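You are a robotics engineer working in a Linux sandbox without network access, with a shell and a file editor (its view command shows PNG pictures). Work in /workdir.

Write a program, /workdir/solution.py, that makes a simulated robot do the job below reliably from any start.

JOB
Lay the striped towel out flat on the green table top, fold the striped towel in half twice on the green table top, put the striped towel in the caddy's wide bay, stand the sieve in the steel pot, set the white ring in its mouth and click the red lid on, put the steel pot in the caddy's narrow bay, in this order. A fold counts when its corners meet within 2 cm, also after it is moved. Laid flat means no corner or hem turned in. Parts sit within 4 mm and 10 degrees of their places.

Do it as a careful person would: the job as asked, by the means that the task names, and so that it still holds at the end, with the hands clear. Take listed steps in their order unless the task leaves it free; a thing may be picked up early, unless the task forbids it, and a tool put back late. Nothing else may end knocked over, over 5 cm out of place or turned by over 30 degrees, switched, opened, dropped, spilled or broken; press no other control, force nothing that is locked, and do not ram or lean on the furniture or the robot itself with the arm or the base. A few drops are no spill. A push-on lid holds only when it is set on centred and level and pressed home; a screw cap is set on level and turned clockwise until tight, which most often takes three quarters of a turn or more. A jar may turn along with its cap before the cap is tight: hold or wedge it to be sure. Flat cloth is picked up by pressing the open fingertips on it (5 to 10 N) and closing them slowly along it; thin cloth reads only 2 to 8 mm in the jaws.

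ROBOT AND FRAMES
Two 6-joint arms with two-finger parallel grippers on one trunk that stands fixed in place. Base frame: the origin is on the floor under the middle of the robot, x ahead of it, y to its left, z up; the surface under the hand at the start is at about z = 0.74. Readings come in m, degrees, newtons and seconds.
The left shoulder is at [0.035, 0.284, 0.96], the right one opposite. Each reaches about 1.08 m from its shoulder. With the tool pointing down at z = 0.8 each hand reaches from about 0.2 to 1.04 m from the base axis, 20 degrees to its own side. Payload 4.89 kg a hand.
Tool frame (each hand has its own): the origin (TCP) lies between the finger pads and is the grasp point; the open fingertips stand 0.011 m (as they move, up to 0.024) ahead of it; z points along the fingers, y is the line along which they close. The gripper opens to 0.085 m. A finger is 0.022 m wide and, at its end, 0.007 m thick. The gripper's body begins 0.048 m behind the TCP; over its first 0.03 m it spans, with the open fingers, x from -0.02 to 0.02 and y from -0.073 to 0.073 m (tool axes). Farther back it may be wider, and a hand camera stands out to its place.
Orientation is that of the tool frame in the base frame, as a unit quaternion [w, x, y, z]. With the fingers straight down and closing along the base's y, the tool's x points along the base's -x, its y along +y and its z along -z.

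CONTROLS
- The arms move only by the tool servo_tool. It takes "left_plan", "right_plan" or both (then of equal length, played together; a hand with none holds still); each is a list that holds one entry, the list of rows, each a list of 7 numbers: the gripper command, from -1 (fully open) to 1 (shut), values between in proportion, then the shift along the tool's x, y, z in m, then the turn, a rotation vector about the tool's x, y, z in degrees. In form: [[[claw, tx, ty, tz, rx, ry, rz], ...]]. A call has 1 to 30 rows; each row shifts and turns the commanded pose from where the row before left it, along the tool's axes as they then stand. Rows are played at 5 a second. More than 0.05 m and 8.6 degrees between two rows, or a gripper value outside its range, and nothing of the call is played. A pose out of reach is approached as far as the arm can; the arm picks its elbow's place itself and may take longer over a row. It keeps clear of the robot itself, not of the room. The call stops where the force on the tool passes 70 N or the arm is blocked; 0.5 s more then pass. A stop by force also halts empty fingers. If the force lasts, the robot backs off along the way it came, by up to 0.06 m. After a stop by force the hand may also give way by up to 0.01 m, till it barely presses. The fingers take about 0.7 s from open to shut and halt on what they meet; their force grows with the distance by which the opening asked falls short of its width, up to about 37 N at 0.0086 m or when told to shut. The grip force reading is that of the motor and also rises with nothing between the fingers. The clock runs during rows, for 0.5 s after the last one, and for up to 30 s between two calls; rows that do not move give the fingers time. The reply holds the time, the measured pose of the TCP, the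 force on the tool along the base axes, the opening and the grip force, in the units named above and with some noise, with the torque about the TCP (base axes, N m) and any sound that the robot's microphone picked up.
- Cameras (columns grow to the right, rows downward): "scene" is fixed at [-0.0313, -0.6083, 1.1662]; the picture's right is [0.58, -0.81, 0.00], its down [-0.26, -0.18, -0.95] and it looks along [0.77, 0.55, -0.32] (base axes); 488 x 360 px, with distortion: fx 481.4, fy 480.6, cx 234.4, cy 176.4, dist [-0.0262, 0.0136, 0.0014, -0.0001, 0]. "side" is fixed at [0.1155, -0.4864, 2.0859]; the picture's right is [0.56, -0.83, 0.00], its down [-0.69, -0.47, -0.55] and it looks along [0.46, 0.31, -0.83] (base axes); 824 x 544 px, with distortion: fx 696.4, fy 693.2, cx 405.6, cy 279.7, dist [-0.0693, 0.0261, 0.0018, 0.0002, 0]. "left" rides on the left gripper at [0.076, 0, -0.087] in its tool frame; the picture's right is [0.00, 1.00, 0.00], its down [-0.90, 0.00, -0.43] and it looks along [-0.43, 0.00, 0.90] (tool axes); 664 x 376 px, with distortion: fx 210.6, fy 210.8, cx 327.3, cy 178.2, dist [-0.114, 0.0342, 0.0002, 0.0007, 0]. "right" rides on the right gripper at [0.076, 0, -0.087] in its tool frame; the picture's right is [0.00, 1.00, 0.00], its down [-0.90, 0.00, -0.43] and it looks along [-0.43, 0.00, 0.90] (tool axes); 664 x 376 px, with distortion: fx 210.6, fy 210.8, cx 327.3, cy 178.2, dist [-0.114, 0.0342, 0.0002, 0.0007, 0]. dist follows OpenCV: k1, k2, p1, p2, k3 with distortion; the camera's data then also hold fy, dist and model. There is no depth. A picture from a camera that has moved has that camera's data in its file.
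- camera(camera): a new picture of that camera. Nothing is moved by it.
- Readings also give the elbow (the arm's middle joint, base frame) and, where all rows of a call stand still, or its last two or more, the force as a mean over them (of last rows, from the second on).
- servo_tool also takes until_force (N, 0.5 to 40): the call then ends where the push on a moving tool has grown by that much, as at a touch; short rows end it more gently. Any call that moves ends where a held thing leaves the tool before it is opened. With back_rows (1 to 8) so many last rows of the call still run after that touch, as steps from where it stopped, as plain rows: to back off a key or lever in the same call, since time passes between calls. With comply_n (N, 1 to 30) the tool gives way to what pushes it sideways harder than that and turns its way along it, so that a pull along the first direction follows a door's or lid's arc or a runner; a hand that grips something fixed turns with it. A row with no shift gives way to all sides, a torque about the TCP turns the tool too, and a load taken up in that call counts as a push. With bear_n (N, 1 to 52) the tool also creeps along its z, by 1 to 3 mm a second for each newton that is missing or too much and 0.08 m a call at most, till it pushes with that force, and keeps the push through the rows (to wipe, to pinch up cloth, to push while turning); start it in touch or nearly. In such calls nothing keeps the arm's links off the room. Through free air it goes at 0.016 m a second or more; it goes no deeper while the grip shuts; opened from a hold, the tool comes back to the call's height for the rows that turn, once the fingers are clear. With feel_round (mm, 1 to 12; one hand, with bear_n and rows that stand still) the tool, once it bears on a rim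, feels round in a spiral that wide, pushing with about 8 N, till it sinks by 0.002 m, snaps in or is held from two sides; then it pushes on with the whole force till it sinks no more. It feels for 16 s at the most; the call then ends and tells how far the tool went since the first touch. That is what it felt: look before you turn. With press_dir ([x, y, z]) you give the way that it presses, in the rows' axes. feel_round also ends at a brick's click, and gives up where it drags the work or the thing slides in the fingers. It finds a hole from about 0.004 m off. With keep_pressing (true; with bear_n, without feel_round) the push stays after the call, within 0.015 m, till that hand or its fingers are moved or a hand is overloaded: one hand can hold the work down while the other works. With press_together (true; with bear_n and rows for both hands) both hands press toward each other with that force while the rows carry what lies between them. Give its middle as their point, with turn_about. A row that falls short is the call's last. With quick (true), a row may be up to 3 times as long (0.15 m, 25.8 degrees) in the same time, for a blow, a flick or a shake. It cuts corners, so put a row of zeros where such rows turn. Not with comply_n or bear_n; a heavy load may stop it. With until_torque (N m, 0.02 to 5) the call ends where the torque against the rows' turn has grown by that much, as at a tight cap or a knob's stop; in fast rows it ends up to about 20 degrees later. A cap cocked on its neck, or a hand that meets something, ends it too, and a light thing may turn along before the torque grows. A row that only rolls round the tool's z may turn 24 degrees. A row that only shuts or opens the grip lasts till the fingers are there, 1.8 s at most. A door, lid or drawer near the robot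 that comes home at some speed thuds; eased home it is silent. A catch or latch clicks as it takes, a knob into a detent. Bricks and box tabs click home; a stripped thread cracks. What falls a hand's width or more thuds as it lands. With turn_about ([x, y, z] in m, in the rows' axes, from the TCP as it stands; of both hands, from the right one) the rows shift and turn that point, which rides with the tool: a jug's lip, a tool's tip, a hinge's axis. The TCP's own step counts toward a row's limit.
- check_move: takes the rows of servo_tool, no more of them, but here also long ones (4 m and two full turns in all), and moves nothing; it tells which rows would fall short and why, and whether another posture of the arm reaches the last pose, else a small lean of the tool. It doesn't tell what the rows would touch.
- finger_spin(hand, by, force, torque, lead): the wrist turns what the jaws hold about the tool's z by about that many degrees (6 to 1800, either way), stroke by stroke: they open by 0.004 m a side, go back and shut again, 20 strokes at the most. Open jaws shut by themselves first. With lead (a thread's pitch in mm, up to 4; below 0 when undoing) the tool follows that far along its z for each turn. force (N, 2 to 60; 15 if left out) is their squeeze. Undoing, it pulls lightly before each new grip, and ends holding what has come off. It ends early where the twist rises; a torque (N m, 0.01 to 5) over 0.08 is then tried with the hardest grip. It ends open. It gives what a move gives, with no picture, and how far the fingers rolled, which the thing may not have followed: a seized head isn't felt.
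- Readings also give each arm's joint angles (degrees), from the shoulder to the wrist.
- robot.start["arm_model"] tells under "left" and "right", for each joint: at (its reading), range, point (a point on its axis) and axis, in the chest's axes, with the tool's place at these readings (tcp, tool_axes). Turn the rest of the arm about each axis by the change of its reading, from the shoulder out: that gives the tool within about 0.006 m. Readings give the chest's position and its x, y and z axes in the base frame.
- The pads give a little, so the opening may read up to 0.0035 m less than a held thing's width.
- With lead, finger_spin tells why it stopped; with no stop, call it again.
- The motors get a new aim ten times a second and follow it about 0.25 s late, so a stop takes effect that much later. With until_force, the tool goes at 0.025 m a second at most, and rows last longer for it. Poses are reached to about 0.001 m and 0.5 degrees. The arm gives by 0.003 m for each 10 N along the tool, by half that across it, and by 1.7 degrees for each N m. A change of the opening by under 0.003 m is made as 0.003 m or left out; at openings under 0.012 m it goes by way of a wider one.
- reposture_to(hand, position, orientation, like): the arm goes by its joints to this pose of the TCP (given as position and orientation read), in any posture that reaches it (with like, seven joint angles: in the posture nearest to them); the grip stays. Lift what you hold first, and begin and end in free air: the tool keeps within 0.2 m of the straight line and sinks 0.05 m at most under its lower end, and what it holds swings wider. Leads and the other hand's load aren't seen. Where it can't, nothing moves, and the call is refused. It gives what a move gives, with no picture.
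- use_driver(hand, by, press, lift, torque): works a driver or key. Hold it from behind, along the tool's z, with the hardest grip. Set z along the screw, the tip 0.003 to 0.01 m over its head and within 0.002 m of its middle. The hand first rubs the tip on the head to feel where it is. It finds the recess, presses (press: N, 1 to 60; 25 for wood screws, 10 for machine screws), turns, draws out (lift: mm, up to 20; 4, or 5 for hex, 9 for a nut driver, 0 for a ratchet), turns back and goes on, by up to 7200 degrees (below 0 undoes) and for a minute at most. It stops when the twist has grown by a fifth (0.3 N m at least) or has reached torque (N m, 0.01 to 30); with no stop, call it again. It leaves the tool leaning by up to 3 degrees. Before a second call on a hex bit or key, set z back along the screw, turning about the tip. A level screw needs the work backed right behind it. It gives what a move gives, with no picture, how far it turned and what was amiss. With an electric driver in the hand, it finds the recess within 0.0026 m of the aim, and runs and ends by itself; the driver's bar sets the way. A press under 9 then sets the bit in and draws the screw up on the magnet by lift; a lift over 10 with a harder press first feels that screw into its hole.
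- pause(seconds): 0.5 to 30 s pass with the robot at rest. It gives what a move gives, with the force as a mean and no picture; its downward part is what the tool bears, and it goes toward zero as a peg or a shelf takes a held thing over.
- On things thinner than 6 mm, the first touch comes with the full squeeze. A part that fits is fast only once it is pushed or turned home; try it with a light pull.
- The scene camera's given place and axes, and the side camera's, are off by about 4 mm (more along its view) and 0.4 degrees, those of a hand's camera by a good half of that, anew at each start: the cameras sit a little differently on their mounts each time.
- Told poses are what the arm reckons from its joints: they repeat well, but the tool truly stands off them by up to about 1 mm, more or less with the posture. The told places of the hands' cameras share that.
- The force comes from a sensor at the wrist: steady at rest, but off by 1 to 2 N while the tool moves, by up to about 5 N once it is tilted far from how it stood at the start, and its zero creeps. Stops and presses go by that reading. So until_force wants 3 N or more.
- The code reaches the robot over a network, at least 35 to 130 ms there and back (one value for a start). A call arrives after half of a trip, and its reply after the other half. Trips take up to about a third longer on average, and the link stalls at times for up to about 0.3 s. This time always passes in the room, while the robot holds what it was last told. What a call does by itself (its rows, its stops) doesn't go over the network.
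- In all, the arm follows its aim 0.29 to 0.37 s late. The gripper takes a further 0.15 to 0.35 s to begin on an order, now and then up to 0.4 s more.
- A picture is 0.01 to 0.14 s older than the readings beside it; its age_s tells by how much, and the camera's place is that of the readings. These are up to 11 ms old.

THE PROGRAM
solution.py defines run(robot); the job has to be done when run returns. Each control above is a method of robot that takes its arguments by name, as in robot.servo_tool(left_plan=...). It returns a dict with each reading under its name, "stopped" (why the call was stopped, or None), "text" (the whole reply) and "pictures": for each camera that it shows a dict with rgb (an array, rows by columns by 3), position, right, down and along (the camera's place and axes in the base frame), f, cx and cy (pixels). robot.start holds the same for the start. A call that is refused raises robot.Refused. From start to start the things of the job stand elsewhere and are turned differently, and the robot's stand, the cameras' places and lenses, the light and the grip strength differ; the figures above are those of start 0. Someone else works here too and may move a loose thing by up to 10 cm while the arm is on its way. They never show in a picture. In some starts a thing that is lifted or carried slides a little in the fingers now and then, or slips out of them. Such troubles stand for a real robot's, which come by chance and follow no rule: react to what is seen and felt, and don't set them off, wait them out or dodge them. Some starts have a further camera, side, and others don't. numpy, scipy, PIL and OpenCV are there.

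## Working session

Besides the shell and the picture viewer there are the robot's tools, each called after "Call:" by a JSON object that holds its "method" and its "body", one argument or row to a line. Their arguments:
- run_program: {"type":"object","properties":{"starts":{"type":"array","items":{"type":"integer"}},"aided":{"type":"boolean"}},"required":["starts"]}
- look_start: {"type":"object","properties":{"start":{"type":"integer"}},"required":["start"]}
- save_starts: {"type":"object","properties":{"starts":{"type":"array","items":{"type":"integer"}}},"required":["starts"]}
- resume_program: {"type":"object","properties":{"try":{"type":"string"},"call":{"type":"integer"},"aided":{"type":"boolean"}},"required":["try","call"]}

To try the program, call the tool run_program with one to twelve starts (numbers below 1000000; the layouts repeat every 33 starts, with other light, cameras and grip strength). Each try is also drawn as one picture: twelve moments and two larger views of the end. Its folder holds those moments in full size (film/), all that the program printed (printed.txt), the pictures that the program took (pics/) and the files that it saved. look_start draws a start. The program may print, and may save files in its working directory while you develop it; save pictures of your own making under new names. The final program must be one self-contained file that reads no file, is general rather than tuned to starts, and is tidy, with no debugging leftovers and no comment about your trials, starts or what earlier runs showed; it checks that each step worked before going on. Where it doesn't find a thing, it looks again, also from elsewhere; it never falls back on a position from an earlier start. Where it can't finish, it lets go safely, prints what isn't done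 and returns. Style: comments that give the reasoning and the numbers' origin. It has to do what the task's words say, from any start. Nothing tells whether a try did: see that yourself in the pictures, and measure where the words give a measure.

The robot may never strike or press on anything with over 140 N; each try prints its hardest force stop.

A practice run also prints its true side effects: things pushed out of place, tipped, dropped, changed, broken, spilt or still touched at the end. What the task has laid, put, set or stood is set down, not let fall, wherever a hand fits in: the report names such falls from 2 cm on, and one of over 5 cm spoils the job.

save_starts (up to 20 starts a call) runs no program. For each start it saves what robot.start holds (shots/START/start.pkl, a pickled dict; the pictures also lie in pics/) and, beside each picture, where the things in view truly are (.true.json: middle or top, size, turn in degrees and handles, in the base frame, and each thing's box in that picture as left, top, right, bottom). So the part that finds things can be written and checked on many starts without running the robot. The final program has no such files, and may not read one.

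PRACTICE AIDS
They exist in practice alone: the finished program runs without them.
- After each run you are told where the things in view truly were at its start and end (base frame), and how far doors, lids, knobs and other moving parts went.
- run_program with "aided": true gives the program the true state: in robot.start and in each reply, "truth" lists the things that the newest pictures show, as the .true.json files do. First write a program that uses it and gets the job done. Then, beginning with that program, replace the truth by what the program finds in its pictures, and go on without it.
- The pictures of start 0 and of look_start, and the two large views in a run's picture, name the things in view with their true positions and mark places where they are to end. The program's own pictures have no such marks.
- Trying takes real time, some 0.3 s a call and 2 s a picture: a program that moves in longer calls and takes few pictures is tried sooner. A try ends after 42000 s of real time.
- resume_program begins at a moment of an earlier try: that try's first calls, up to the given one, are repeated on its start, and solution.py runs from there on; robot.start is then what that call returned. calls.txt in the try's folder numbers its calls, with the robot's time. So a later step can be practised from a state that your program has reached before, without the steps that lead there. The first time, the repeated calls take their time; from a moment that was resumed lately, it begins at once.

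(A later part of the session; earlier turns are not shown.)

Call:
{"method": "run_program", "body": {
  "starts": [1,3,4,6,8,9,11,12,16,18,22,26],
  "aided": true
}}

```text
start 1: the program ran to its end; ended at 162 s after 74 calls; force stops 0; side effects: none; picture: runs/021_start1/film.png
truly, at the start (base frame, m): striped towel middle [0.885, 0.292, 0.76], its own corners [[0.782, 0.235, 0.761], [0.839, 0.297, 0.741], [0.993, 0.381, 0.741], [0.931, 0.208, 0.741]], 22% lying open; green table top top [0.875, 0.2, 0.74], turned -90.0 degrees; caddy's wide bay top [0.905, -0.163, 0.745], turned -90.0 degrees; steel pot middle [0.725, -0.175, 0.768], turned 165.0 degrees; brass sieve middle [0.653, -0.161, 0.764], turned 76.0 degrees; splash ring middle [0.721, -0.248, 0.747], turned -175.0 degrees; washer lid middle [0.679, -0.323, 0.75], turned 89.0 degrees; caddy's narrow bay top [0.905, -0.29, 0.745], turned -90.0 degrees; wooden caddy middle [0.905, -0.2, 0.756], turned -90.0 degrees
truly, at the end (base frame, m): striped towel middle [0.785, 0.209, 0.742], its own corners [[0.933, 0.326, 0.741], [0.659, 0.336, 0.741], [0.639, 0.015, 0.743], [0.911, 0.009, 0.754]], 87% lying open; green table top top [0.875, 0.2, 0.74], turned -90.0 degrees; caddy's wide bay top [0.905, -0.163, 0.745], turned -90.0 degrees; steel pot middle [0.725, -0.175, 0.768], turned 165.0 degrees; brass sieve middle [0.653, -0.161, 0.764], turned 76.0 degrees; splash ring middle [0.721, -0.248, 0.747], turned -175.0 degrees; washer lid middle [0.679, -0.323, 0.75], turned 89.0 degrees; caddy's narrow bay top [0.905, -0.29, 0.745], turned -90.0 degrees; wooden caddy middle [0.905, -0.2, 0.756], turned -90.0 degrees

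start 3: the program ran to its end; ended at 142 s after 70 calls; force stops 0; side effects: none; picture: runs/021_start3/film.png
truly, at the start (base frame, m): striped towel middle [0.922, 0.25, 0.762], its own corners [[0.818, 0.205, 0.743], [0.882, 0.26, 0.741], [1.029, 0.329, 0.741], [0.976, 0.196, 0.754]], 18% lying open; green table top top [0.875, 0.2, 0.74], turned -90.0 degrees; caddy's wide bay top [0.905, -0.163, 0.745], turned -90.0 degrees; steel pot middle [0.665, -0.089, 0.768], turned -34.0 degrees; brass sieve middle [0.704, -0.196, 0.764], turned 93.0 degrees; splash ring middle [0.638, -0.174, 0.747], turned -165.0 degrees; washer lid middle [0.699, -0.269, 0.75], turned -118.0 degrees; caddy's narrow bay top [0.905, -0.29, 0.745], turned -90.0 degrees; wooden caddy middle [0.905, -0.2, 0.756], turned -90.0 degrees
truly, at the end (base frame, m): striped towel middle [0.766, 0.191, 0.741], its own corners [[0.901, 0.396, 0.751], [0.631, 0.397, 0.741], [0.63, -0.016, 0.743], [0.896, -0.012, 0.759]], 99% lying open; green table top top [0.875, 0.2, 0.74], turned -90.0 degrees; caddy's wide bay top [0.905, -0.163, 0.745], turned -90.0 degrees; steel pot middle [0.665, -0.089, 0.768], turned -34.0 degrees; brass sieve middle [0.704, -0.196, 0.764], turned 93.0 degrees; splash ring middle [0.638, -0.174, 0.747], turned -165.0 degrees; washer lid middle [0.699, -0.269, 0.75], turned -118.0 degrees; caddy's narrow bay top [0.905, -0.29, 0.745], turned -90.0 degrees; wooden caddy middle [0.905, -0.2, 0.756], turned -90.0 degrees

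start 4: the program ran to its end; ended at 223 s after 126 calls; force stops 0; side effects: blot towel on the floor; picture: runs/021_start4/film.png
truly, at the start (base frame, m): striped towel middle [0.892, 0.228, 0.76], its own corners [[0.766, 0.186, 0.748], [0.842, 0.235, 0.741], [1.011, 0.299, 0.741], [0.933, 0.164, 0.741]], 21% lying open; green table top top [0.875, 0.15, 0.74], turned -90.0 degrees; caddy's wide bay top [0.905, -0.213, 0.745], turned -90.0 degrees; steel pot middle [0.723, -0.13, 0.768], turned 51.0 degrees; brass sieve middle [0.716, -0.205, 0.764], turned -179.0 degrees; splash ring middle [0.649, -0.286, 0.747], turned 60.0 degrees; washer lid middle [0.674, -0.37, 0.75], turned 114.0 degrees; caddy's narrow bay top [0.905, -0.34, 0.745], turned -90.0 degrees; folded yellow t-shirt middle [0.808, 0.548, 0.77], turned -89.0 degrees; folded yellow t-shirt middle [0.803, 0.552, 0.75], turned -91.0 degrees
truly, at the end (base frame, m): striped towel middle [0.613, 0.042, 0.017], its own corners [[0.67, -0.039, 0.001], [0.587, 0.144, 0.002], [0.545, 0.167, 0.008], [0.657, -0.016, 0.025]], 21% lying open; green table top top [0.875, 0.15, 0.74], turned -90.0 degrees; caddy's wide bay top [0.905, -0.214, 0.745], turned -90.0 degrees; steel pot middle [0.723, -0.13, 0.768], turned 51.0 degrees; brass sieve middle [0.716, -0.205, 0.764], turned -179.0 degrees; splash ring middle [0.649, -0.286, 0.747], turned 60.0 degrees; washer lid middle [0.674, -0.37, 0.75], turned 114.0 degrees; caddy's narrow bay top [0.906, -0.342, 0.745], turned -90.0 degrees; wooden caddy middle [0.905, -0.252, 0.756], turned -90.0 degrees
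truly, parts that move: door lever turns from 0 (shut) to 40 (open) degrees: -0 at the start, -0 to -0 on the way, -0 at the end

start 6: the program ran to its end; ended at 234 s after 123 calls; force stops 0; side effects: none; picture: runs/021_start6/film.png
truly, at the start (base frame, m): striped towel middle [0.87, 0.256, 0.76], its own corners [[0.757, 0.228, 0.757], [0.834, 0.257, 0.741], [0.994, 0.332, 0.741], [0.895, 0.164, 0.741]], 23% lying open; green table top top [0.875, 0.2, 0.74], turned -90.0 degrees; caddy's wide bay top [0.905, -0.163, 0.745], turned -90.0 degrees; steel pot middle [0.642, -0.214, 0.768], turned -19.0 degrees; brass sieve middle [0.683, -0.105, 0.764], turned -94.0 degrees; splash ring middle [0.726, -0.221, 0.747], turned 174.0 degrees; washer lid middle [0.67, -0.308, 0.75], turned 173.0 degrees; caddy's narrow bay top [0.905, -0.29, 0.745], turned -90.0 degrees
truly, at the end (base frame, m): striped towel middle [0.773, 0.188, 0.743], its own corners [[0.902, -0.013, 0.754], [0.666, -0.017, 0.741], [0.627, 0.391, 0.741], [0.895, 0.39, 0.756]], 93% lying open; green table top top [0.875, 0.2, 0.74], turned -90.0 degrees; caddy's wide bay top [0.916, -0.169, 0.745], turned -92.0 degrees; steel pot middle [0.642, -0.214, 0.768], turned -19.0 degrees; brass sieve middle [0.683, -0.105, 0.764], turned -94.0 degrees; splash ring middle [0.726, -0.221, 0.747], turned 174.0 degrees; washer lid middle [0.67, -0.308, 0.75], turned 173.0 degrees; caddy's narrow bay top [0.912, -0.296, 0.745], turned -92.0 degrees; wooden caddy middle [0.915, -0.206, 0.756], turned -92.0 degrees

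start 8: the program ran to its end; ended at 179 s after 79 calls; force stops 0; side effects: none; picture: runs/021_start8/film.png
truly, at the start (base frame, m): striped towel middle [0.906, 0.265, 0.762], its own corners [[0.793, 0.222, 0.748], [0.867, 0.274, 0.741], [1.016, 0.344, 0.741], [0.959, 0.185, 0.741]], 21% lying open; green table top top [0.875, 0.2, 0.74], turned -90.0 degrees; caddy's wide bay top [0.905, -0.163, 0.745], turned -90.0 degrees; steel pot middle [0.716, -0.07, 0.768], turned 35.0 degrees; brass sieve middle [0.636, -0.21, 0.764], turned 130.0 degrees; splash ring middle [0.728, -0.31, 0.747], turned -75.0 degrees; washer lid middle [0.632, -0.324, 0.75], turned -34.0 degrees; caddy's narrow bay top [0.905, -0.29, 0.745], turned -90.0 degrees
truly, at the end (base frame, m): striped towel middle [0.713, 0.225, 0.742], its own corners [[0.585, 0.436, 0.731], [0.789, 0.384, 0.764], [0.805, 0.025, 0.772], [0.585, 0.028, 0.748]], 83% lying open; green table top top [0.875, 0.2, 0.74], turned -90.0 degrees; caddy's wide bay top [0.905, -0.163, 0.745], turned -90.0 degrees; steel pot middle [0.716, -0.07, 0.768], turned 35.0 degrees; brass sieve middle [0.636, -0.21, 0.764], turned 130.0 degrees; splash ring middle [0.728, -0.31, 0.747], turned -75.0 degrees; washer lid middle [0.632, -0.324, 0.75], turned -34.0 degrees; caddy's narrow bay top [0.905, -0.29, 0.745], turned -90.0 degrees; wooden caddy middle [0.905, -0.2, 0.756], turned -90.0 degrees

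start 9: the program ran to its end; ended at 166 s after 69 calls; force stops 0; side effects: none; picture: runs/021_start9/film.png
truly, at the start (base frame, m): striped towel middle [0.844, 0.194, 0.759], its own corners [[0.736, 0.158, 0.744], [0.811, 0.186, 0.741], [0.948, 0.293, 0.741], [0.812, 0.222, 0.785]], 21% lying open; green table top top [0.875, 0.15, 0.74], turned -90.0 degrees; caddy's wide bay top [0.905, -0.213, 0.745], turned -90.0 degrees; steel pot middle [0.721, -0.194, 0.768], turned -176.0 degrees; brass sieve middle [0.656, -0.149, 0.764], turned -72.0 degrees; splash ring middle [0.718, -0.276, 0.747], turned -150.0 degrees; washer lid middle [0.722, -0.362, 0.75], turned 164.0 degrees; caddy's narrow bay top [0.905, -0.34, 0.745], turned -90.0 degrees; wooden caddy middle [0.905, -0.25, 0.756], turned -90.0 degrees
truly, at the end (base frame, m): striped towel middle [0.8, 0.164, 0.744], its own corners [[0.911, -0.052, 0.755], [0.653, -0.014, 0.763], [0.697, 0.33, 0.742], [0.877, 0.32, 0.741]], 83% lying open; green table top top [0.875, 0.15, 0.74], turned -90.0 degrees; caddy's wide bay top [0.905, -0.213, 0.745], turned -90.0 degrees; steel pot middle [0.721, -0.194, 0.768], turned -176.0 degrees; brass sieve middle [0.656, -0.149, 0.764], turned -72.0 degrees; splash ring middle [0.718, -0.276, 0.747], turned -150.0 degrees; washer lid middle [0.722, -0.362, 0.75], turned 164.0 degrees; caddy's narrow bay top [0.905, -0.34, 0.745], turned -90.0 degrees; wooden caddy middle [0.905, -0.25, 0.756], turned -90.0 degrees

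start 11: the program ran to its end; ended at 233 s after 135 calls; force stops 0; side effects: none; picture: runs/021_start11/film.png
truly, at the start (base frame, m): striped towel middle [0.842, 0.189, 0.759], its own corners [[0.715, 0.16, 0.764], [0.803, 0.201, 0.741], [0.952, 0.267, 0.741], [0.846, 0.093, 0.741]], 24% lying open; green table top top [0.875, 0.15, 0.74], turned -90.0 degrees; caddy's wide bay top [0.905, -0.213, 0.745], turned -90.0 degrees; steel pot middle [0.651, -0.274, 0.768], turned 73.0 degrees; brass sieve middle [0.703, -0.155, 0.764], turned -22.0 degrees; splash ring middle [0.73, -0.26, 0.747], turned 178.0 degrees; washer lid middle [0.704, -0.36, 0.75], turned 174.0 degrees; caddy's narrow bay top [0.905, -0.34, 0.745], turned -90.0 degrees
truly, at the end (base frame, m): striped towel middle [0.72, 0.136, 0.741], its own corners [[0.582, -0.071, 0.74], [0.847, -0.068, 0.757], [0.85, 0.346, 0.755], [0.586, 0.34, 0.735]], 98% lying open; green table top top [0.875, 0.15, 0.74], turned -90.0 degrees; caddy's wide bay top [0.905, -0.213, 0.745], turned -90.0 degrees; steel pot middle [0.651, -0.274, 0.768], turned 73.0 degrees; brass sieve middle [0.703, -0.155, 0.764], turned -22.0 degrees; splash ring middle [0.73, -0.26, 0.747], turned 178.0 degrees; washer lid middle [0.704, -0.36, 0.75], turned 174.0 degrees; caddy's narrow bay top [0.905, -0.34, 0.745], turned -90.0 degrees; wooden caddy middle [0.905, -0.25, 0.756], turned -90.0 degrees

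start 12: the program ran to its end; ended at 159 s after 92 calls; force stops 0; side effects: none; picture: runs/021_start12/film.png
truly, at the start (base frame, m): striped towel middle [0.899, 0.276, 0.76], its own corners [[0.785, 0.215, 0.763], [0.846, 0.284, 0.741], [1.017, 0.368, 0.741], [0.942, 0.212, 0.746]], 22% lying open; green table top top [0.875, 0.2, 0.74], turned -90.0 degrees; caddy's wide bay top [0.905, -0.163, 0.745], turned -90.0 degrees; steel pot middle [0.728, -0.068, 0.768], turned -144.0 degrees; brass sieve middle [0.688, -0.161, 0.764], turned 74.0 degrees; splash ring middle [0.673, -0.23, 0.747], turned 97.0 degrees; washer lid middle [0.699, -0.32, 0.75], turned -58.0 degrees; caddy's narrow bay top [0.905, -0.29, 0.745], turned -90.0 degrees
truly, at the end (base frame, m): striped towel middle [0.827, 0.165, 0.744], its own corners [[0.849, 0.412, 0.742], [0.735, 0.283, 0.749], [0.931, -0.011, 0.741], [0.675, 0.041, 0.752]], 57% lying open; green table top top [0.875, 0.2, 0.74], turned -90.0 degrees; caddy's wide bay top [0.905, -0.163, 0.745], turned -90.0 degrees; steel pot middle [0.728, -0.068, 0.768], turned -144.0 degrees; brass sieve middle [0.688, -0.161, 0.764], turned 74.0 degrees; splash ring middle [0.673, -0.23, 0.747], turned 97.0 degrees; washer lid middle [0.699, -0.32, 0.75], turned -58.0 degrees; caddy's narrow bay top [0.905, -0.29, 0.745], turned -90.0 degrees; wooden caddy middle [0.905, -0.2, 0.756], turned -90.0 degrees

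start 16: the program ran to its end; ended at 75 s after 42 calls; force stops 0; side effects: none; picture: runs/021_start16/film.png
truly, at the start (base frame, m): striped towel middle [0.852, 0.172, 0.762], its own corners [[0.741, 0.129, 0.749], [0.813, 0.181, 0.741], [0.977, 0.252, 0.741], [0.858, 0.241, 0.741]], 20% lying open; green table top top [0.875, 0.15, 0.74], turned -90.0 degrees; caddy's wide bay top [0.905, -0.213, 0.745], turned -90.0 degrees; steel pot middle [0.709, -0.12, 0.768], turned 140.0 degrees; brass sieve middle [0.723, -0.205, 0.764], turned 48.0 degrees; splash ring middle [0.659, -0.348, 0.747], turned 145.0 degrees; washer lid middle [0.644, -0.24, 0.75], turned -13.0 degrees; caddy's narrow bay top [0.905, -0.34, 0.745], turned -90.0 degrees
truly, at the end (base frame, m): striped towel middle [0.773, 0.151, 0.742], its own corners [[0.917, -0.047, 0.75], [0.653, -0.056, 0.741], [0.631, 0.357, 0.745], [0.898, 0.354, 0.759]], 98% lying open; green table top top [0.875, 0.15, 0.74], turned -90.0 degrees; caddy's wide bay top [0.905, -0.213, 0.745], turned -90.0 degrees; steel pot middle [0.709, -0.12, 0.768], turned 140.0 degrees; brass sieve middle [0.723, -0.205, 0.764], turned 48.0 degrees; splash ring middle [0.659, -0.348, 0.747], turned 145.0 degrees; washer lid middle [0.644, -0.24, 0.75], turned -13.0 degrees; caddy's narrow bay top [0.905, -0.34, 0.745], turned -90.0 degrees; wooden caddy middle [0.905, -0.25, 0.756], turned -90.0 degrees

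start 18: the program ran to its end; ended at 218 s after 126 calls; force stops 0; side effects: none; picture: runs/021_start18/film.png
truly, at the start (base frame, m): striped towel middle [0.898, 0.148, 0.761], its own corners [[0.793, 0.101, 0.756], [0.859, 0.155, 0.741], [0.994, 0.243, 0.741], [0.903, 0.234, 0.741]], 21% lying open; green table top top [0.925, 0.15, 0.74], turned -90.0 degrees; caddy's wide bay top [0.955, -0.213, 0.745], turned -90.0 degrees; steel pot middle [0.766, -0.176, 0.768], turned -94.0 degrees; brass sieve middle [0.723, -0.299, 0.764], turned -86.0 degrees; splash ring middle [0.698, -0.17, 0.747], turned 175.0 degrees; washer lid middle [0.721, -0.372, 0.75], turned -142.0 degrees; caddy's narrow bay top [0.955, -0.34, 0.745], turned -90.0 degrees
truly, at the end (base frame, m): striped towel middle [0.772, 0.161, 0.741], its own corners [[0.636, 0.371, 0.734], [0.903, 0.36, 0.761], [0.907, -0.047, 0.747], [0.635, -0.043, 0.75]], 99% lying open; green table top top [0.925, 0.15, 0.74], turned -90.0 degrees; caddy's wide bay top [0.955, -0.213, 0.745], turned -90.0 degrees; steel pot middle [0.766, -0.176, 0.768], turned -94.0 degrees; brass sieve middle [0.723, -0.299, 0.764], turned -86.0 degrees; splash ring middle [0.698, -0.17, 0.747], turned 175.0 degrees; washer lid middle [0.721, -0.372, 0.75], turned -142.0 degrees; caddy's narrow bay top [0.955, -0.341, 0.745], turned -90.0 degrees; wooden caddy middle [0.955, -0.251, 0.756], turned -90.0 degrees

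start 22: the program ran to its end; ended at 147 s after 73 calls; force stops 0; side effects: none; picture: runs/021_start22/film.png
truly, at the start (base frame, m): striped towel middle [0.962, 0.22, 0.76], its own corners [[0.849, 0.17, 0.755], [0.915, 0.236, 0.741], [1.085, 0.286, 0.741], [0.989, 0.128, 0.741]], 22% lying open; green table top top [0.925, 0.15, 0.74], turned -90.0 degrees; caddy's wide bay top [0.955, -0.213, 0.745], turned -90.0 degrees; steel pot middle [0.704, -0.271, 0.768], turned 83.0 degrees; brass sieve middle [0.769, -0.15, 0.764], turned -84.0 degrees; splash ring middle [0.776, -0.273, 0.747], turned 178.0 degrees; washer lid middle [0.762, -0.373, 0.75], turned 129.0 degrees; caddy's narrow bay top [0.955, -0.34, 0.745], turned -90.0 degrees
truly, at the end (base frame, m): striped towel middle [0.862, 0.128, 0.743], its own corners [[0.97, 0.331, 0.744], [0.725, 0.321, 0.741], [0.751, 0.024, 0.741], [0.999, -0.069, 0.741]], 86% lying open; green table top top [0.925, 0.15, 0.74], turned -90.0 degrees; caddy's wide bay top [0.959, -0.225, 0.745], turned -91.0 degrees; steel pot middle [0.704, -0.271, 0.768], turned 83.0 degrees; brass sieve middle [0.769, -0.15, 0.764], turned -84.0 degrees; splash ring middle [0.776, -0.273, 0.747], turned 178.0 degrees; washer lid middle [0.762, -0.373, 0.75], turned 129.0 degrees; caddy's narrow bay top [0.957, -0.352, 0.745], turned -91.0 degrees; wooden caddy middle [0.958, -0.262, 0.756], turned -91.0 degrees

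start 26: the program ran to its end; ended at 118 s after 75 calls; force stops 0; side effects: blot towel on the floor; picture: runs/021_start26/film.png
truly, at the start (base frame, m): striped towel middle [0.904, 0.303, 0.759], its own corners [[0.792, 0.254, 0.758], [0.854, 0.303, 0.741], [1.026, 0.372, 0.741], [0.915, 0.401, 0.741]], 23% lying open; green table top top [0.875, 0.25, 0.74], turned -90.0 degrees; caddy's wide bay top [0.905, -0.113, 0.745], turned -90.0 degrees; steel pot middle [0.716, -0.06, 0.768], turned 174.0 degrees; brass sieve middle [0.634, -0.037, 0.764], turned -4.0 degrees; splash ring middle [0.708, -0.242, 0.747], turned -137.0 degrees; washer lid middle [0.69, -0.137, 0.75], turned -2.0 degrees; caddy's narrow bay top [0.905, -0.24, 0.745], turned -90.0 degrees; wooden caddy middle [0.905, -0.15, 0.756], turned -90.0 degrees
truly, at the end (base frame, m): striped towel middle [0.592, 0.097, 0.01], its own corners [[0.51, 0.114, 0.033], [0.6, -0.073, 0.001], [0.702, 0.231, 0.001], [0.552, 0.247, 0.001]], 44% lying open; green table top top [0.875, 0.25, 0.74], turned -90.0 degrees; caddy's wide bay top [0.905, -0.113, 0.745], turned -90.0 degrees; steel pot middle [0.716, -0.06, 0.768], turned 174.0 degrees; brass sieve middle [0.634, -0.037, 0.764], turned -4.0 degrees; splash ring middle [0.708, -0.242, 0.747], turned -137.0 degrees; washer lid middle [0.69, -0.137, 0.75], turned -2.0 degrees; caddy's narrow bay top [0.905, -0.24, 0.745], turned -90.0 degrees; wooden caddy middle [0.905, -0.15, 0.756], turned -90.0 degrees
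```

```bash
cd /workdir; for s in 1 3 4 6 8 9 11 12 16 18 22 26; do echo "== $s"; grep -E "^(\{|hem|hang|trail|FLAT|FOLD|TURN|STOW|TROUBLE|edge|release|survey)|corner" runs/021_start$s/log.txt | cut -c1-170; done
```

```text
== 1
{'rounds': 6, 'above': 0.012, 'rise': 0.0, 'inset2': 0.06, 'stow': 'K', 'comb': True, 'off': 0.0}
survey 0.603 -0.074 0.52 [0.773, 0.191]
hang [0.9921, 0.3816] 0.5294
trail [([0.751, 0.121], 1.0), ([0.744, 0.12], 0.0)] on_hem 0 (np.float64(120.79014584427279), 0)
hem False [([0.874, 0.404], 0.0), ([0.87, -0.016], 0.94)] [(-90, 0), (90, 0)]
hem False [([0.86, 0.404], 0.0), ([0.874, -0.014], 1.0)] [(-88, 0), (92, 0)]
hang [0.8987, -0.0152] 0.8272
trail [([0.833, 0.139], 0.94), ([0.774, 0.138], 0.0)] on_hem 0 (np.float64(156.26766316006024), -36)
hem False [([0.888, 0.388], 0.0), ([0.648, 0.059], 1.0)] [(54, 0), (54, 0)]
hem False [([0.75, 0.41], 0.0), ([0.644, 0.048], 1.0)] [(-106, 0), (74, 0)]
TROUBLE the towel doesn't lie flat
== 3
{'rounds': 6, 'above': 0.018, 'rise': 0.8, 'inset2': 0.06, 'stow': 'K', 'comb': True, 'off': 0.0}
survey 0.603 -0.076 0.518 [0.773, 0.189]
hang [1.03, 0.324] 0.4963
trail [([0.701, 0.178], 0.46), ([0.704, 0.174], 0.0)] on_hem 0 (np.float64(56.315883994557716), 0)
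hang [0.6829, -0.0045] 1.0
trail [([0.785, 0.096], 0.69), ([0.78, 0.096], 0.0)] on_hem 0 (np.float64(94.64345064830661), 4)
hem False [([0.667, 0.256], 1.0), ([0.89, -0.066], 0.0)] [(-55, 0), (130, -20)]
FLAT
   corner [0.6317, 0.3996] vs guess [13.0, 3.0] vs true [1.0, -0.0] bare 0.6944
   corner [0.6296, -0.0983] vs guess [-1.0, -79.0] vs true [-12.0, -89.0] bare 0.4722
FOLD1 False [0.4151, 0.2767, 0.3979, 0.2674] 0.0083
hem faces [([0.631, 0.396], 1.0), ([0.639, -0.015], 0.83)]
   corner [0.6318, 0.4004] vs guess [1.0, 5.0] vs true [1.0, 0.0] bare 0.6944
   corner [0.6236, -0.0944] vs guess [-15.0, -80.0] vs true [-18.0, -85.0] bare 0.5
hem True [([0.631, 0.396], 1.0), ([0.639, -0.015], 0.83)] [(-89, 0), (91, 0)]
FLAT
   corner [0.6312, 0.397] vs guess [5.0, -1.0] vs true [0.0, -0.0] bare 0.6944
   corner [0.634, -0.1015] vs guess [13.0, -79.0] vs true [4.0, -86.0] bare 0.4722
FOLD1 False [0.4178, 0.273, 0.4085, 0.2797] 0.0064
== 4
{'rounds': 6, 'above': 0.012, 'rise': 0.0, 'inset2': 0.035, 'stow': 'C', 'comb': False, 'off': 0.0}
survey 0.603 -0.126 0.466 [0.773, 0.139]
hang [1.0095, 0.292] 0.4467
trail [([0.692, 0.096], 0.47), ([0.692, 0.096], 0.0)] on_hem 0 (np.float64(86.34654080780416), 0)
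hem False [([0.888, 0.29], 0.0), ([0.914, -0.1], 0.74)] [(-86, 0), (94, 0)]
hem False [([0.854, 0.368], 0.0), ([0.671, 0.063], 1.0)] [(59, 0), (59, 0)]
hang [0.6728, 0.0635] 1.0
trail [([0.818, 0.022], 0.46), ([0.743, -0.02], 1.0), ([0.742, -0.02], 0.0)] on_hem 1 (np.float64(-28.616974662915823), 0)
hem True [([0.663, 0.249], 0.94), ([0.806, -0.122], 0.46)] [(-69, 0), (111, 0)]
FLAT
   corner [0.6352, 0.3662] vs guess [9.0, 4.0] vs true [1.0, 1.0] bare 0.7222
   corner [0.6219, -0.049] vs guess [15.0, 4.0] vs true [3.0, 0.0] bare 0.6667
edge [np.float64(0.6065), np.float64(0.6090000000000001)] [[0.6025, 0.3483], [0.605, -0.0311]] -0.0
FOLD1 False [0.4612, 0.2526, 0.4612, 0.2526] 0.0533
hem faces [([0.606, 0.36], 1.0), ([0.603, -0.051], 1.0)]
   corner [0.6092, 0.3654] vs guess [4.0, 5.0] vs true [24.0, 0.0] bare 0.75
   corner [0.6099, -0.0481] vs guess [7.0, 3.0] vs true [26.0, -1.0] bare 0.6944
edge [np.float64(0.60625), np.float64(0.60925)] [[0.6022, 0.3474], [0.6052, -0.0302]] 0.0
hem faces [([0.606, 0.361], 1.0), ([0.603, -0.051], 1.0)]
   corner [0.6093, 0.3641] vs guess [4.0, 3.0] vs true [18.0, -2.0] bare 0.75
   corner [0.6089, -0.0461] vs guess [6.0, 5.0] vs true [20.0, -0.0] bare 0.75
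edge [np.float64(0.60625), np.float64(0.60875)] [[0.6022, 0.3461], [0.6048, -0.0281]] 0.0
hang [0.6039, -0.0508] 1.0
TROUBLE the towel wasn't found on the table
== 6
{'rounds': 6, 'above': 0.018, 'rise': 0.8, 'inset2': 0.035, 'stow': 'O', 'comb': False, 'off': 0.02}
survey 0.601 -0.076 0.52 [0.771, 0.189]
hang [0.9902, 0.3273] 1.0
trail [([0.794, 0.112], 0.0)] on_hem 0 (np.float64(92.76465057871764), 12)
hem False [([0.878, 0.434], 0.0), ([0.642, 0.1], 1.0)] [(55, 0), (55, 0)]
FLAT
   corner [0.6366, 0.3947] vs guess [10.0, -2.0] vs true [-1.0, 2.0] bare 0.6667
   corner [0.6306, -0.0211] vs guess [13.0, 3.0] vs true [4.0, -0.0] bare 0.7222
edge [np.float64(0.6040000000000001), np.float64(0.6090000000000001)] [[0.6, 0.3767], [0.605, -0.0031]] 0.0
FOLD1 False [0.4153, 0.2529, 0.4109, 0.2491] 0.008
hem faces [([0.603, 0.393], 1.0), ([0.602, -0.022], 1.0)]
   corner [0.6082, 0.3953] vs guess [5.0, 2.0] vs true [22.0, 5.0] bare 0.7222
   corner [0.6082, -0.0189] vs guess [7.0, 3.0] vs true [22.0, 1.0] bare 0.7222
edge [np.float64(0.604), np.float64(0.6085)] [[0.6, 0.3773], [0.6045, -0.0009]] 0.0
hem faces [([0.604, 0.393], 1.0), ([0.602, -0.023], 1.0)]
   corner [0.6072, 0.3943] vs guess [4.0, 1.0] vs true [11.0, 5.0] bare 0.7222
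   corner [0.6077, -0.0193] vs guess [6.0, 3.0] vs true [21.0, 3.0] bare 0.75
edge [np.float64(0.60425), np.float64(0.60825)] [[0.6002, 0.3763], [0.6042, -0.0013]] 0.0
hang [0.6035, -0.0231] 1.0
trail [([0.702, 0.156], 1.0), ([0.802, 0.086], 0.42), ([0.802, 0.086], 0.0)] on_hem 1 (np.float64(67.16948901902407), 0)
hang [0.6582, 0.0059] 1.0
trail [([0.703, 0.057], 0.48), ([0.704, 0.056], 0.0)] on_hem 0 (np.float64(46.08842282426972), 0)
hem True [([0.649, 0.272], 1.0), ([0.885, -0.074], 0.95)] [(-56, 0), (124, -22)]
hem False [([0.662, 0.25], 0.92), ([0.914, -0.07], 0.0)] [(-52, 0), (133, -36)]
TROUBLE the towel doesn't lie flat
== 8
{'rounds': 6, 'above': 0.018, 'rise': 0.0, 'inset2': 0.035, 'stow': 'C', 'comb': False, 'off': 0.0}
survey 0.605 -0.072 0.52 [0.775, 0.193]
hang [1.0152, 0.3428] 0.6471
trail [([0.786, 0.138], 0.66), ([0.705, 0.131], 0.44), ([0.714, 0.124], 0.0)] on_hem 0 (np.float64(141.0), -38)
hem False [([0.868, 0.396], 0.0), ([0.888, -0.008], 0.5)] [(-87, 0), (93, 4)]
hem False [([0.868, 0.396], 0.0), ([0.921, -0.025], 0.49)] [(-83, 0), (97, 22)]
hang [0.7252, -0.0386] 1.0
trail [([0.717, 0.07], 0.51), ([0.71, 0.07], 0.0)] on_hem 0 (np.float64(89.57964998339104), 0)
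hem False [([0.674, 0.312], 0.0), ([0.836, -0.065], 1.0)] [(-67, 0), (113, 0)]
hem faces [([0.67, 0.436], 1.0), ([0.635, 0.025], 1.0)]
   corner [0.6716, 0.434] vs guess [2.0, -2.0] vs true [3.0, -3.0] bare 0.6944
   corner [0.6373, 0.0327] vs guess [3.0, 7.0] vs true [0.0, 5.0] bare 0.6667
edge [np.float64(0.6085), np.float64(0.6085)] [[0.6045, 0.4167], [0.6045, 0.05]] 0.0
TROUBLE the towel doesn't lie flat
== 9
{'rounds': 6, 'above': 0.018, 'rise': 0.8, 'inset2': 0.06, 'stow': 'C', 'comb': False, 'off': 0.0}
survey 0.605 -0.12 0.47 [0.775, 0.145]
hang [0.9454, 0.292] 0.9412
trail [([0.696, 0.012], 0.72), ([0.694, 0.012], 0.0)] on_hem 0 (np.float64(88.89462908810715), 0)
hem True [([0.648, 0.244], 0.88), ([0.875, -0.1], 0.75)] [(-57, 0), (123, 0)]
hang [0.903, 0.341] 0.95
trail [([0.762, 0.086], 0.0)] on_hem 0 (np.float64(54.83156351802224), 0)
hem False [([0.908, 0.374], 0.0), ([0.653, 0.053], 1.0)] [(52, 0), (52, 0)]
hem False [([0.912, 0.342], 0.0), ([0.897, -0.068], 1.0)] [(-92, 0), (88, 0)]
hem False [([0.896, 0.338], 0.0), ([0.9, -0.059], 0.95)] [(-89, 0), (91, 0)]
TROUBLE the towel doesn't lie flat
== 11
{'rounds': 6, 'above': 0.018, 'rise': 0.0, 'inset2': 0.035, 'stow': 'K', 'comb': True, 'off': 0.0}
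survey 0.611 -0.12 0.468 [0.781, 0.145]
hang [0.85, 0.094] 0.8235
trail [([0.806, 0.006], 0.0)] on_hem 0 (np.float64(76.05435801674983), 0)
hang [0.8107, 0.008] 0.8824
trail [([0.746, 0.021], 1.0), ([0.746, 0.02], 0.0)] on_hem 0 (np.float64(73.90849751348227), 0)
hem False [([0.684, 0.234], 1.0), ([0.93, -0.096], 0.0)] [(-53, 0), (137, -28)]
FLAT
   corner [0.6412, 0.3675] vs guess [-1.0, -2.0] vs true [1.0, -3.0] bare 0.75
   corner [0.6221, -0.0484] vs guess [-1.0, -6.0] vs true [2.0, -3.0] bare 0.7222
edge [np.float64(0.6085), np.float64(0.6065)] [[0.6045, 0.3498], [0.6025, -0.0307]] 0.0
FOLD1 False [0.4093, 0.2511, 0.4036, 0.2467] 0.005
hem faces [([0.613, 0.367], 1.0), ([0.616, -0.041], 1.0)]
   corner [0.609, 0.3667] vs guess [-4.0, -0.0] vs true [22.0, -5.0] bare 0.75
   corner [0.6083, -0.0475] vs guess [-7.0, -6.0] vs true [24.0, -3.0] bare 0.75
edge [np.float64(0.6075), np.float64(0.6065)] [[0.6035, 0.3487], [0.6025, -0.0295]] 0.0
hem faces [([0.614, 0.368], 1.0), ([0.615, -0.043], 1.0)]
   corner [0.6082, 0.3678] vs guess [-6.0, 0.0] vs true [16.0, -2.0] bare 0.75
   corner [0.6086, -0.0451] vs guess [-7.0, -2.0] vs true [28.0, -1.0] bare 0.75
edge [np.float64(0.6074999999999999), np.float64(0.607)] [[0.6035, 0.3498], [0.603, -0.0271]] 0.0
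hang [0.6162, -0.0418] 1.0
trail [([0.688, 0.054], 1.0), ([0.646, 0.076], 0.59), ([0.686, 0.054], 0.0)] on_hem 0 (np.float64(102.48430210537076), 0)
hem True [([0.872, 0.426], 1.0), ([0.679, 0.065], 1.0)] [(62, 0), (62, 0)]
FLAT
   corner [0.6432, 0.3381] vs guess [-1.0, 1.0] vs true [1.0, -4.0] bare 0.7222
   corner [0.6459, -0.074] vs guess [2.0, -2.0] vs true [1.0, -2.0] bare 0.6667
edge [np.float64(0.6087499999999999), np.float64(0.6057499999999999)] [[0.6047, 0.3201], [0.6017, -0.056]] 0.0
FOLD1 False [0.4018, 0.2481, 0.4104, 0.248] 0.004
== 12
{'rounds': 6, 'above': 0.012, 'rise': 0.8, 'inset2': 0.06, 'stow': 'C', 'comb': False, 'off': 0.0}
survey 0.605 -0.074 0.52 [0.775, 0.191]
hang [1.0055, 0.3758] 0.8235
trail [([0.768, 0.072], 1.0), ([0.766, 0.072], 0.0)] on_hem 0 (np.float64(89.6178381770992), 0)
hem True [([0.909, 0.439], 0.45), ([0.664, 0.104], 0.88)] [(54, 0), (54, 0)]
hem faces [([0.653, 0.394], 1.0), ([0.63, -0.021], 1.0)]
   corner [0.6519, 0.3935] vs guess [-1.0, -0.0] vs true [1.0, -1.0] bare 0.6944
   corner [0.6292, -0.0207] vs guess [-1.0, 0.0] vs true [1.0, 0.0] bare 0.7222
edge [np.float64(0.6060000000000001), np.float64(0.6060000000000001)] [[0.602, 0.3758], [0.602, -0.003]] 0.0
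hem faces [([0.608, 0.39], 1.0), ([0.61, -0.021], 1.0)]
   corner [0.6077, 0.39] vs guess [0.0, -0.0] vs true [26.0, 1.0] bare 0.75
   corner [0.6079, -0.0202] vs guess [-2.0, 1.0] vs true [23.0, 1.0] bare 0.75
edge [np.float64(0.6065), np.float64(0.6060000000000001)] [[0.6025, 0.372], [0.602, -0.0022]] 0.0
hem faces [([0.608, 0.391], 1.0), ([0.607, -0.022], 1.0)]
   corner [0.6079, 0.3894] vs guess [0.0, -2.0] vs true [23.0, 1.0] bare 0.75
   corner [0.6076, -0.0204] vs guess [0.0, 2.0] vs true [23.0, 3.0] bare 0.75
edge [np.float64(0.6062500000000001), np.float64(0.6062500000000001)] [[0.6023, 0.3714], [0.6023, -0.0024]] 0.0
hang [0.61, -0.0233] 1.0
trail [([0.734, 0.122], 0.0)] on_hem 0 (np.float64(113.2039800141041), 0)
TROUBLE the towel doesn't lie flat
== 16
{'rounds': 6, 'above': 0.012, 'rise': 0.8, 'inset2': 0.035, 'stow': 'K', 'comb': True, 'off': 0.0}
survey 0.605 -0.12 0.47 [0.775, 0.145]
hang [1.004, 0.2136] 0.3529
trail [([0.73, 0.072], 1.0), ([0.728, 0.072], 0.0)] on_hem 0 (np.float64(65.98569202612725), 0)
hem False [([0.722, 0.282], 1.0), ([0.91, -0.088], 0.0)] [(-63, 0), (132, -28)]
FLAT
   corner [0.6302, 0.3572] vs guess [8.0, -4.0] vs true [-1.0, 0.0] bare 0.6667
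   corner [0.683, -0.1381] vs guess [40.0, -79.0] vs true [30.0, -82.0] bare 0.4444
FOLD1 False [0.4186, 0.2824, 0.4011, 0.267] 0.009
FLAT
   corner [0.6309, 0.3575] vs guess [9.0, -3.0] vs true [-0.0, 1.0] bare 0.6944
   corner [0.6825, -0.1367] vs guess [39.0, -79.0] vs true [29.0, -81.0] bare 0.4444
FOLD1 False [0.4187, 0.2818, 0.4017, 0.2691] 0.0089
== 18
{'rounds': 6, 'above': 0.012, 'rise': 0.8, 'inset2': 0.06, 'stow': 'O', 'comb': False, 'off': 0.02}
survey 0.655 -0.122 0.462 [0.825, 0.143]
hang [0.901, 0.23] 0.8125
trail [([0.734, 0.022], 0.65), ([0.734, 0.022], 0.0)] on_hem 0 (np.float64(69.0), 0)
hem False [([0.974, 0.394], 0.0), ([0.736, 0.064], 1.0)] [(54, 8), (54, 0)]
FLAT
   corner [0.6911, 0.3576] vs guess [4.0, 6.0] vs true [1.0, 1.0] bare 0.6944
   corner [0.6886, -0.0639] vs guess [11.0, -2.0] vs true [4.0, -3.0] bare 0.7222
edge [np.float64(0.6570000000000001), np.float64(0.6590000000000001)] [[0.653, 0.3396], [0.655, -0.0459]] -0.0
FOLD1 False [0.4735, 0.2546, 0.4735, 0.2546] 0.0614
hem faces [([0.657, 0.35], 1.0), ([0.655, -0.059], 1.0)]
   corner [0.6596, 0.3569] vs guess [3.0, 7.0] vs true [23.0, 2.0] bare 0.75
   corner [0.66, -0.0614] vs guess [5.0, -3.0] vs true [24.0, -2.0] bare 0.7222
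edge [np.float64(0.6560000000000001), np.float64(0.6590000000000001)] [[0.652, 0.3389], [0.655, -0.0434]] 0.0
hem faces [([0.657, 0.352], 1.0), ([0.655, -0.059], 1.0)]
   corner [0.659, 0.357] vs guess [2.0, 5.0] vs true [19.0, 1.0] bare 0.75
   corner [0.6579, -0.0624] vs guess [3.0, -3.0] vs true [14.0, -3.0] bare 0.7778
edge [np.float64(0.6560000000000001), np.float64(0.6590000000000001)] [[0.652, 0.339], [0.655, -0.0444]] -0.0
hang [0.858, -0.0584] 1.0
trail [([0.861, 0.007], 1.0), ([0.858, 0.006], 0.0)] on_hem 0 (np.float64(130.73233683993976), -30)
hem True [([0.713, 0.248], 1.0), ([0.901, -0.118], 1.0)] [(-63, 0), (122, -20)]
hem True [([0.944, 0.348], 1.0), ([0.951, -0.061], 0.94)] [(-89, 0), (91, 30)]
FLAT
   corner [0.6765, 0.3712] vs guess [2.0, 6.0] vs true [0.0, 0.0] bare 0.7222
   corner [0.6696, -0.045] vs guess [8.0, 2.0] vs true [2.0, 0.0] bare 0.7222
edge [np.float64(0.6565000000000002), np.float64(0.6590000000000001)] [[0.6525, 0.3532], [0.655, -0.027]] 0.0
FOLD1 False [0.457, 0.254, 0.457, 0.254] 0.0474
== 22
{'rounds': 6, 'above': 0.018, 'rise': 0.0, 'inset2': 0.06, 'stow': 'O', 'comb': False, 'off': 0.02}
survey 0.655 -0.126 0.466 [0.825, 0.139]
hang [0.872, 0.254] 0.3549
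trail [([0.838, 0.229], 1.0), ([0.838, 0.228], 0.0)] on_hem 0 None
hang [0.844, 0.2243] 1.0
trail [([0.743, 0.023], 0.65), ([0.748, 0.016], 0.0)] on_hem 0 (np.float64(60.5361887337377), 0)
hang [0.954, -0.124] 0.7059
trail [([0.774, 0.062], 0.0)] on_hem 0 (np.float64(71.20061402264592), 0)
hem True [([0.967, 0.332], 1.0), ([0.99, -0.072], 0.55)] [(-87, 0), (78, 34)]
hem True [([0.965, 0.332], 1.0), ([0.992, -0.072], 0.73)] [(-86, 0), (74, 30)]
hem True [([0.969, 0.332], 1.0), ([0.994, -0.074], 0.88)] [(-86, 0), (74, 30)]
TROUBLE the towel doesn't lie flat
== 26
{'rounds': 6, 'above': 0.012, 'rise': 0.0, 'inset2': 0.035, 'stow': 'O', 'comb': False, 'off': 0.02}
survey 0.605 -0.018 0.57 [0.775, 0.247]
hang [0.9126, 0.4016] 1.0
trail [([0.66, 0.134], 0.0)] on_hem 0 (np.float64(62.07741419330338), 0)
hem False [([0.896, 0.486], 0.0), ([0.676, 0.15], 1.0)] [(57, 0), (57, 0)]
hem faces [([0.64, 0.444], 1.0), ([0.648, 0.033], 1.0)]
   corner [0.6426, 0.4444] vs guess [3.0, 0.0] vs true [2.0, 0.0] bare 0.6944
   corner [0.6526, 0.0297] vs guess [4.0, -3.0] vs true [4.0, 1.0] bare 0.7222
edge [np.float64(0.6085), np.float64(0.6085)] [[0.6045, 0.4264], [0.6045, 0.0477]] -0.0
hem faces [([0.607, 0.445], 1.0), ([0.607, 0.035], 1.0)]
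   corner [0.6102, 0.4463] vs guess [3.0, 1.0] vs true [23.0, 1.0] bare 0.75
   corner [0.6103, 0.0335] vs guess [3.0, -2.0] vs true [25.0, 1.0] bare 0.75
edge [np.float64(0.607), np.float64(0.608)] [[0.603, 0.4283], [0.604, 0.0515]] -0.0
hang [0.6056, 0.0344] 1.0
TROUBLE the towel wasn't found on the table
```

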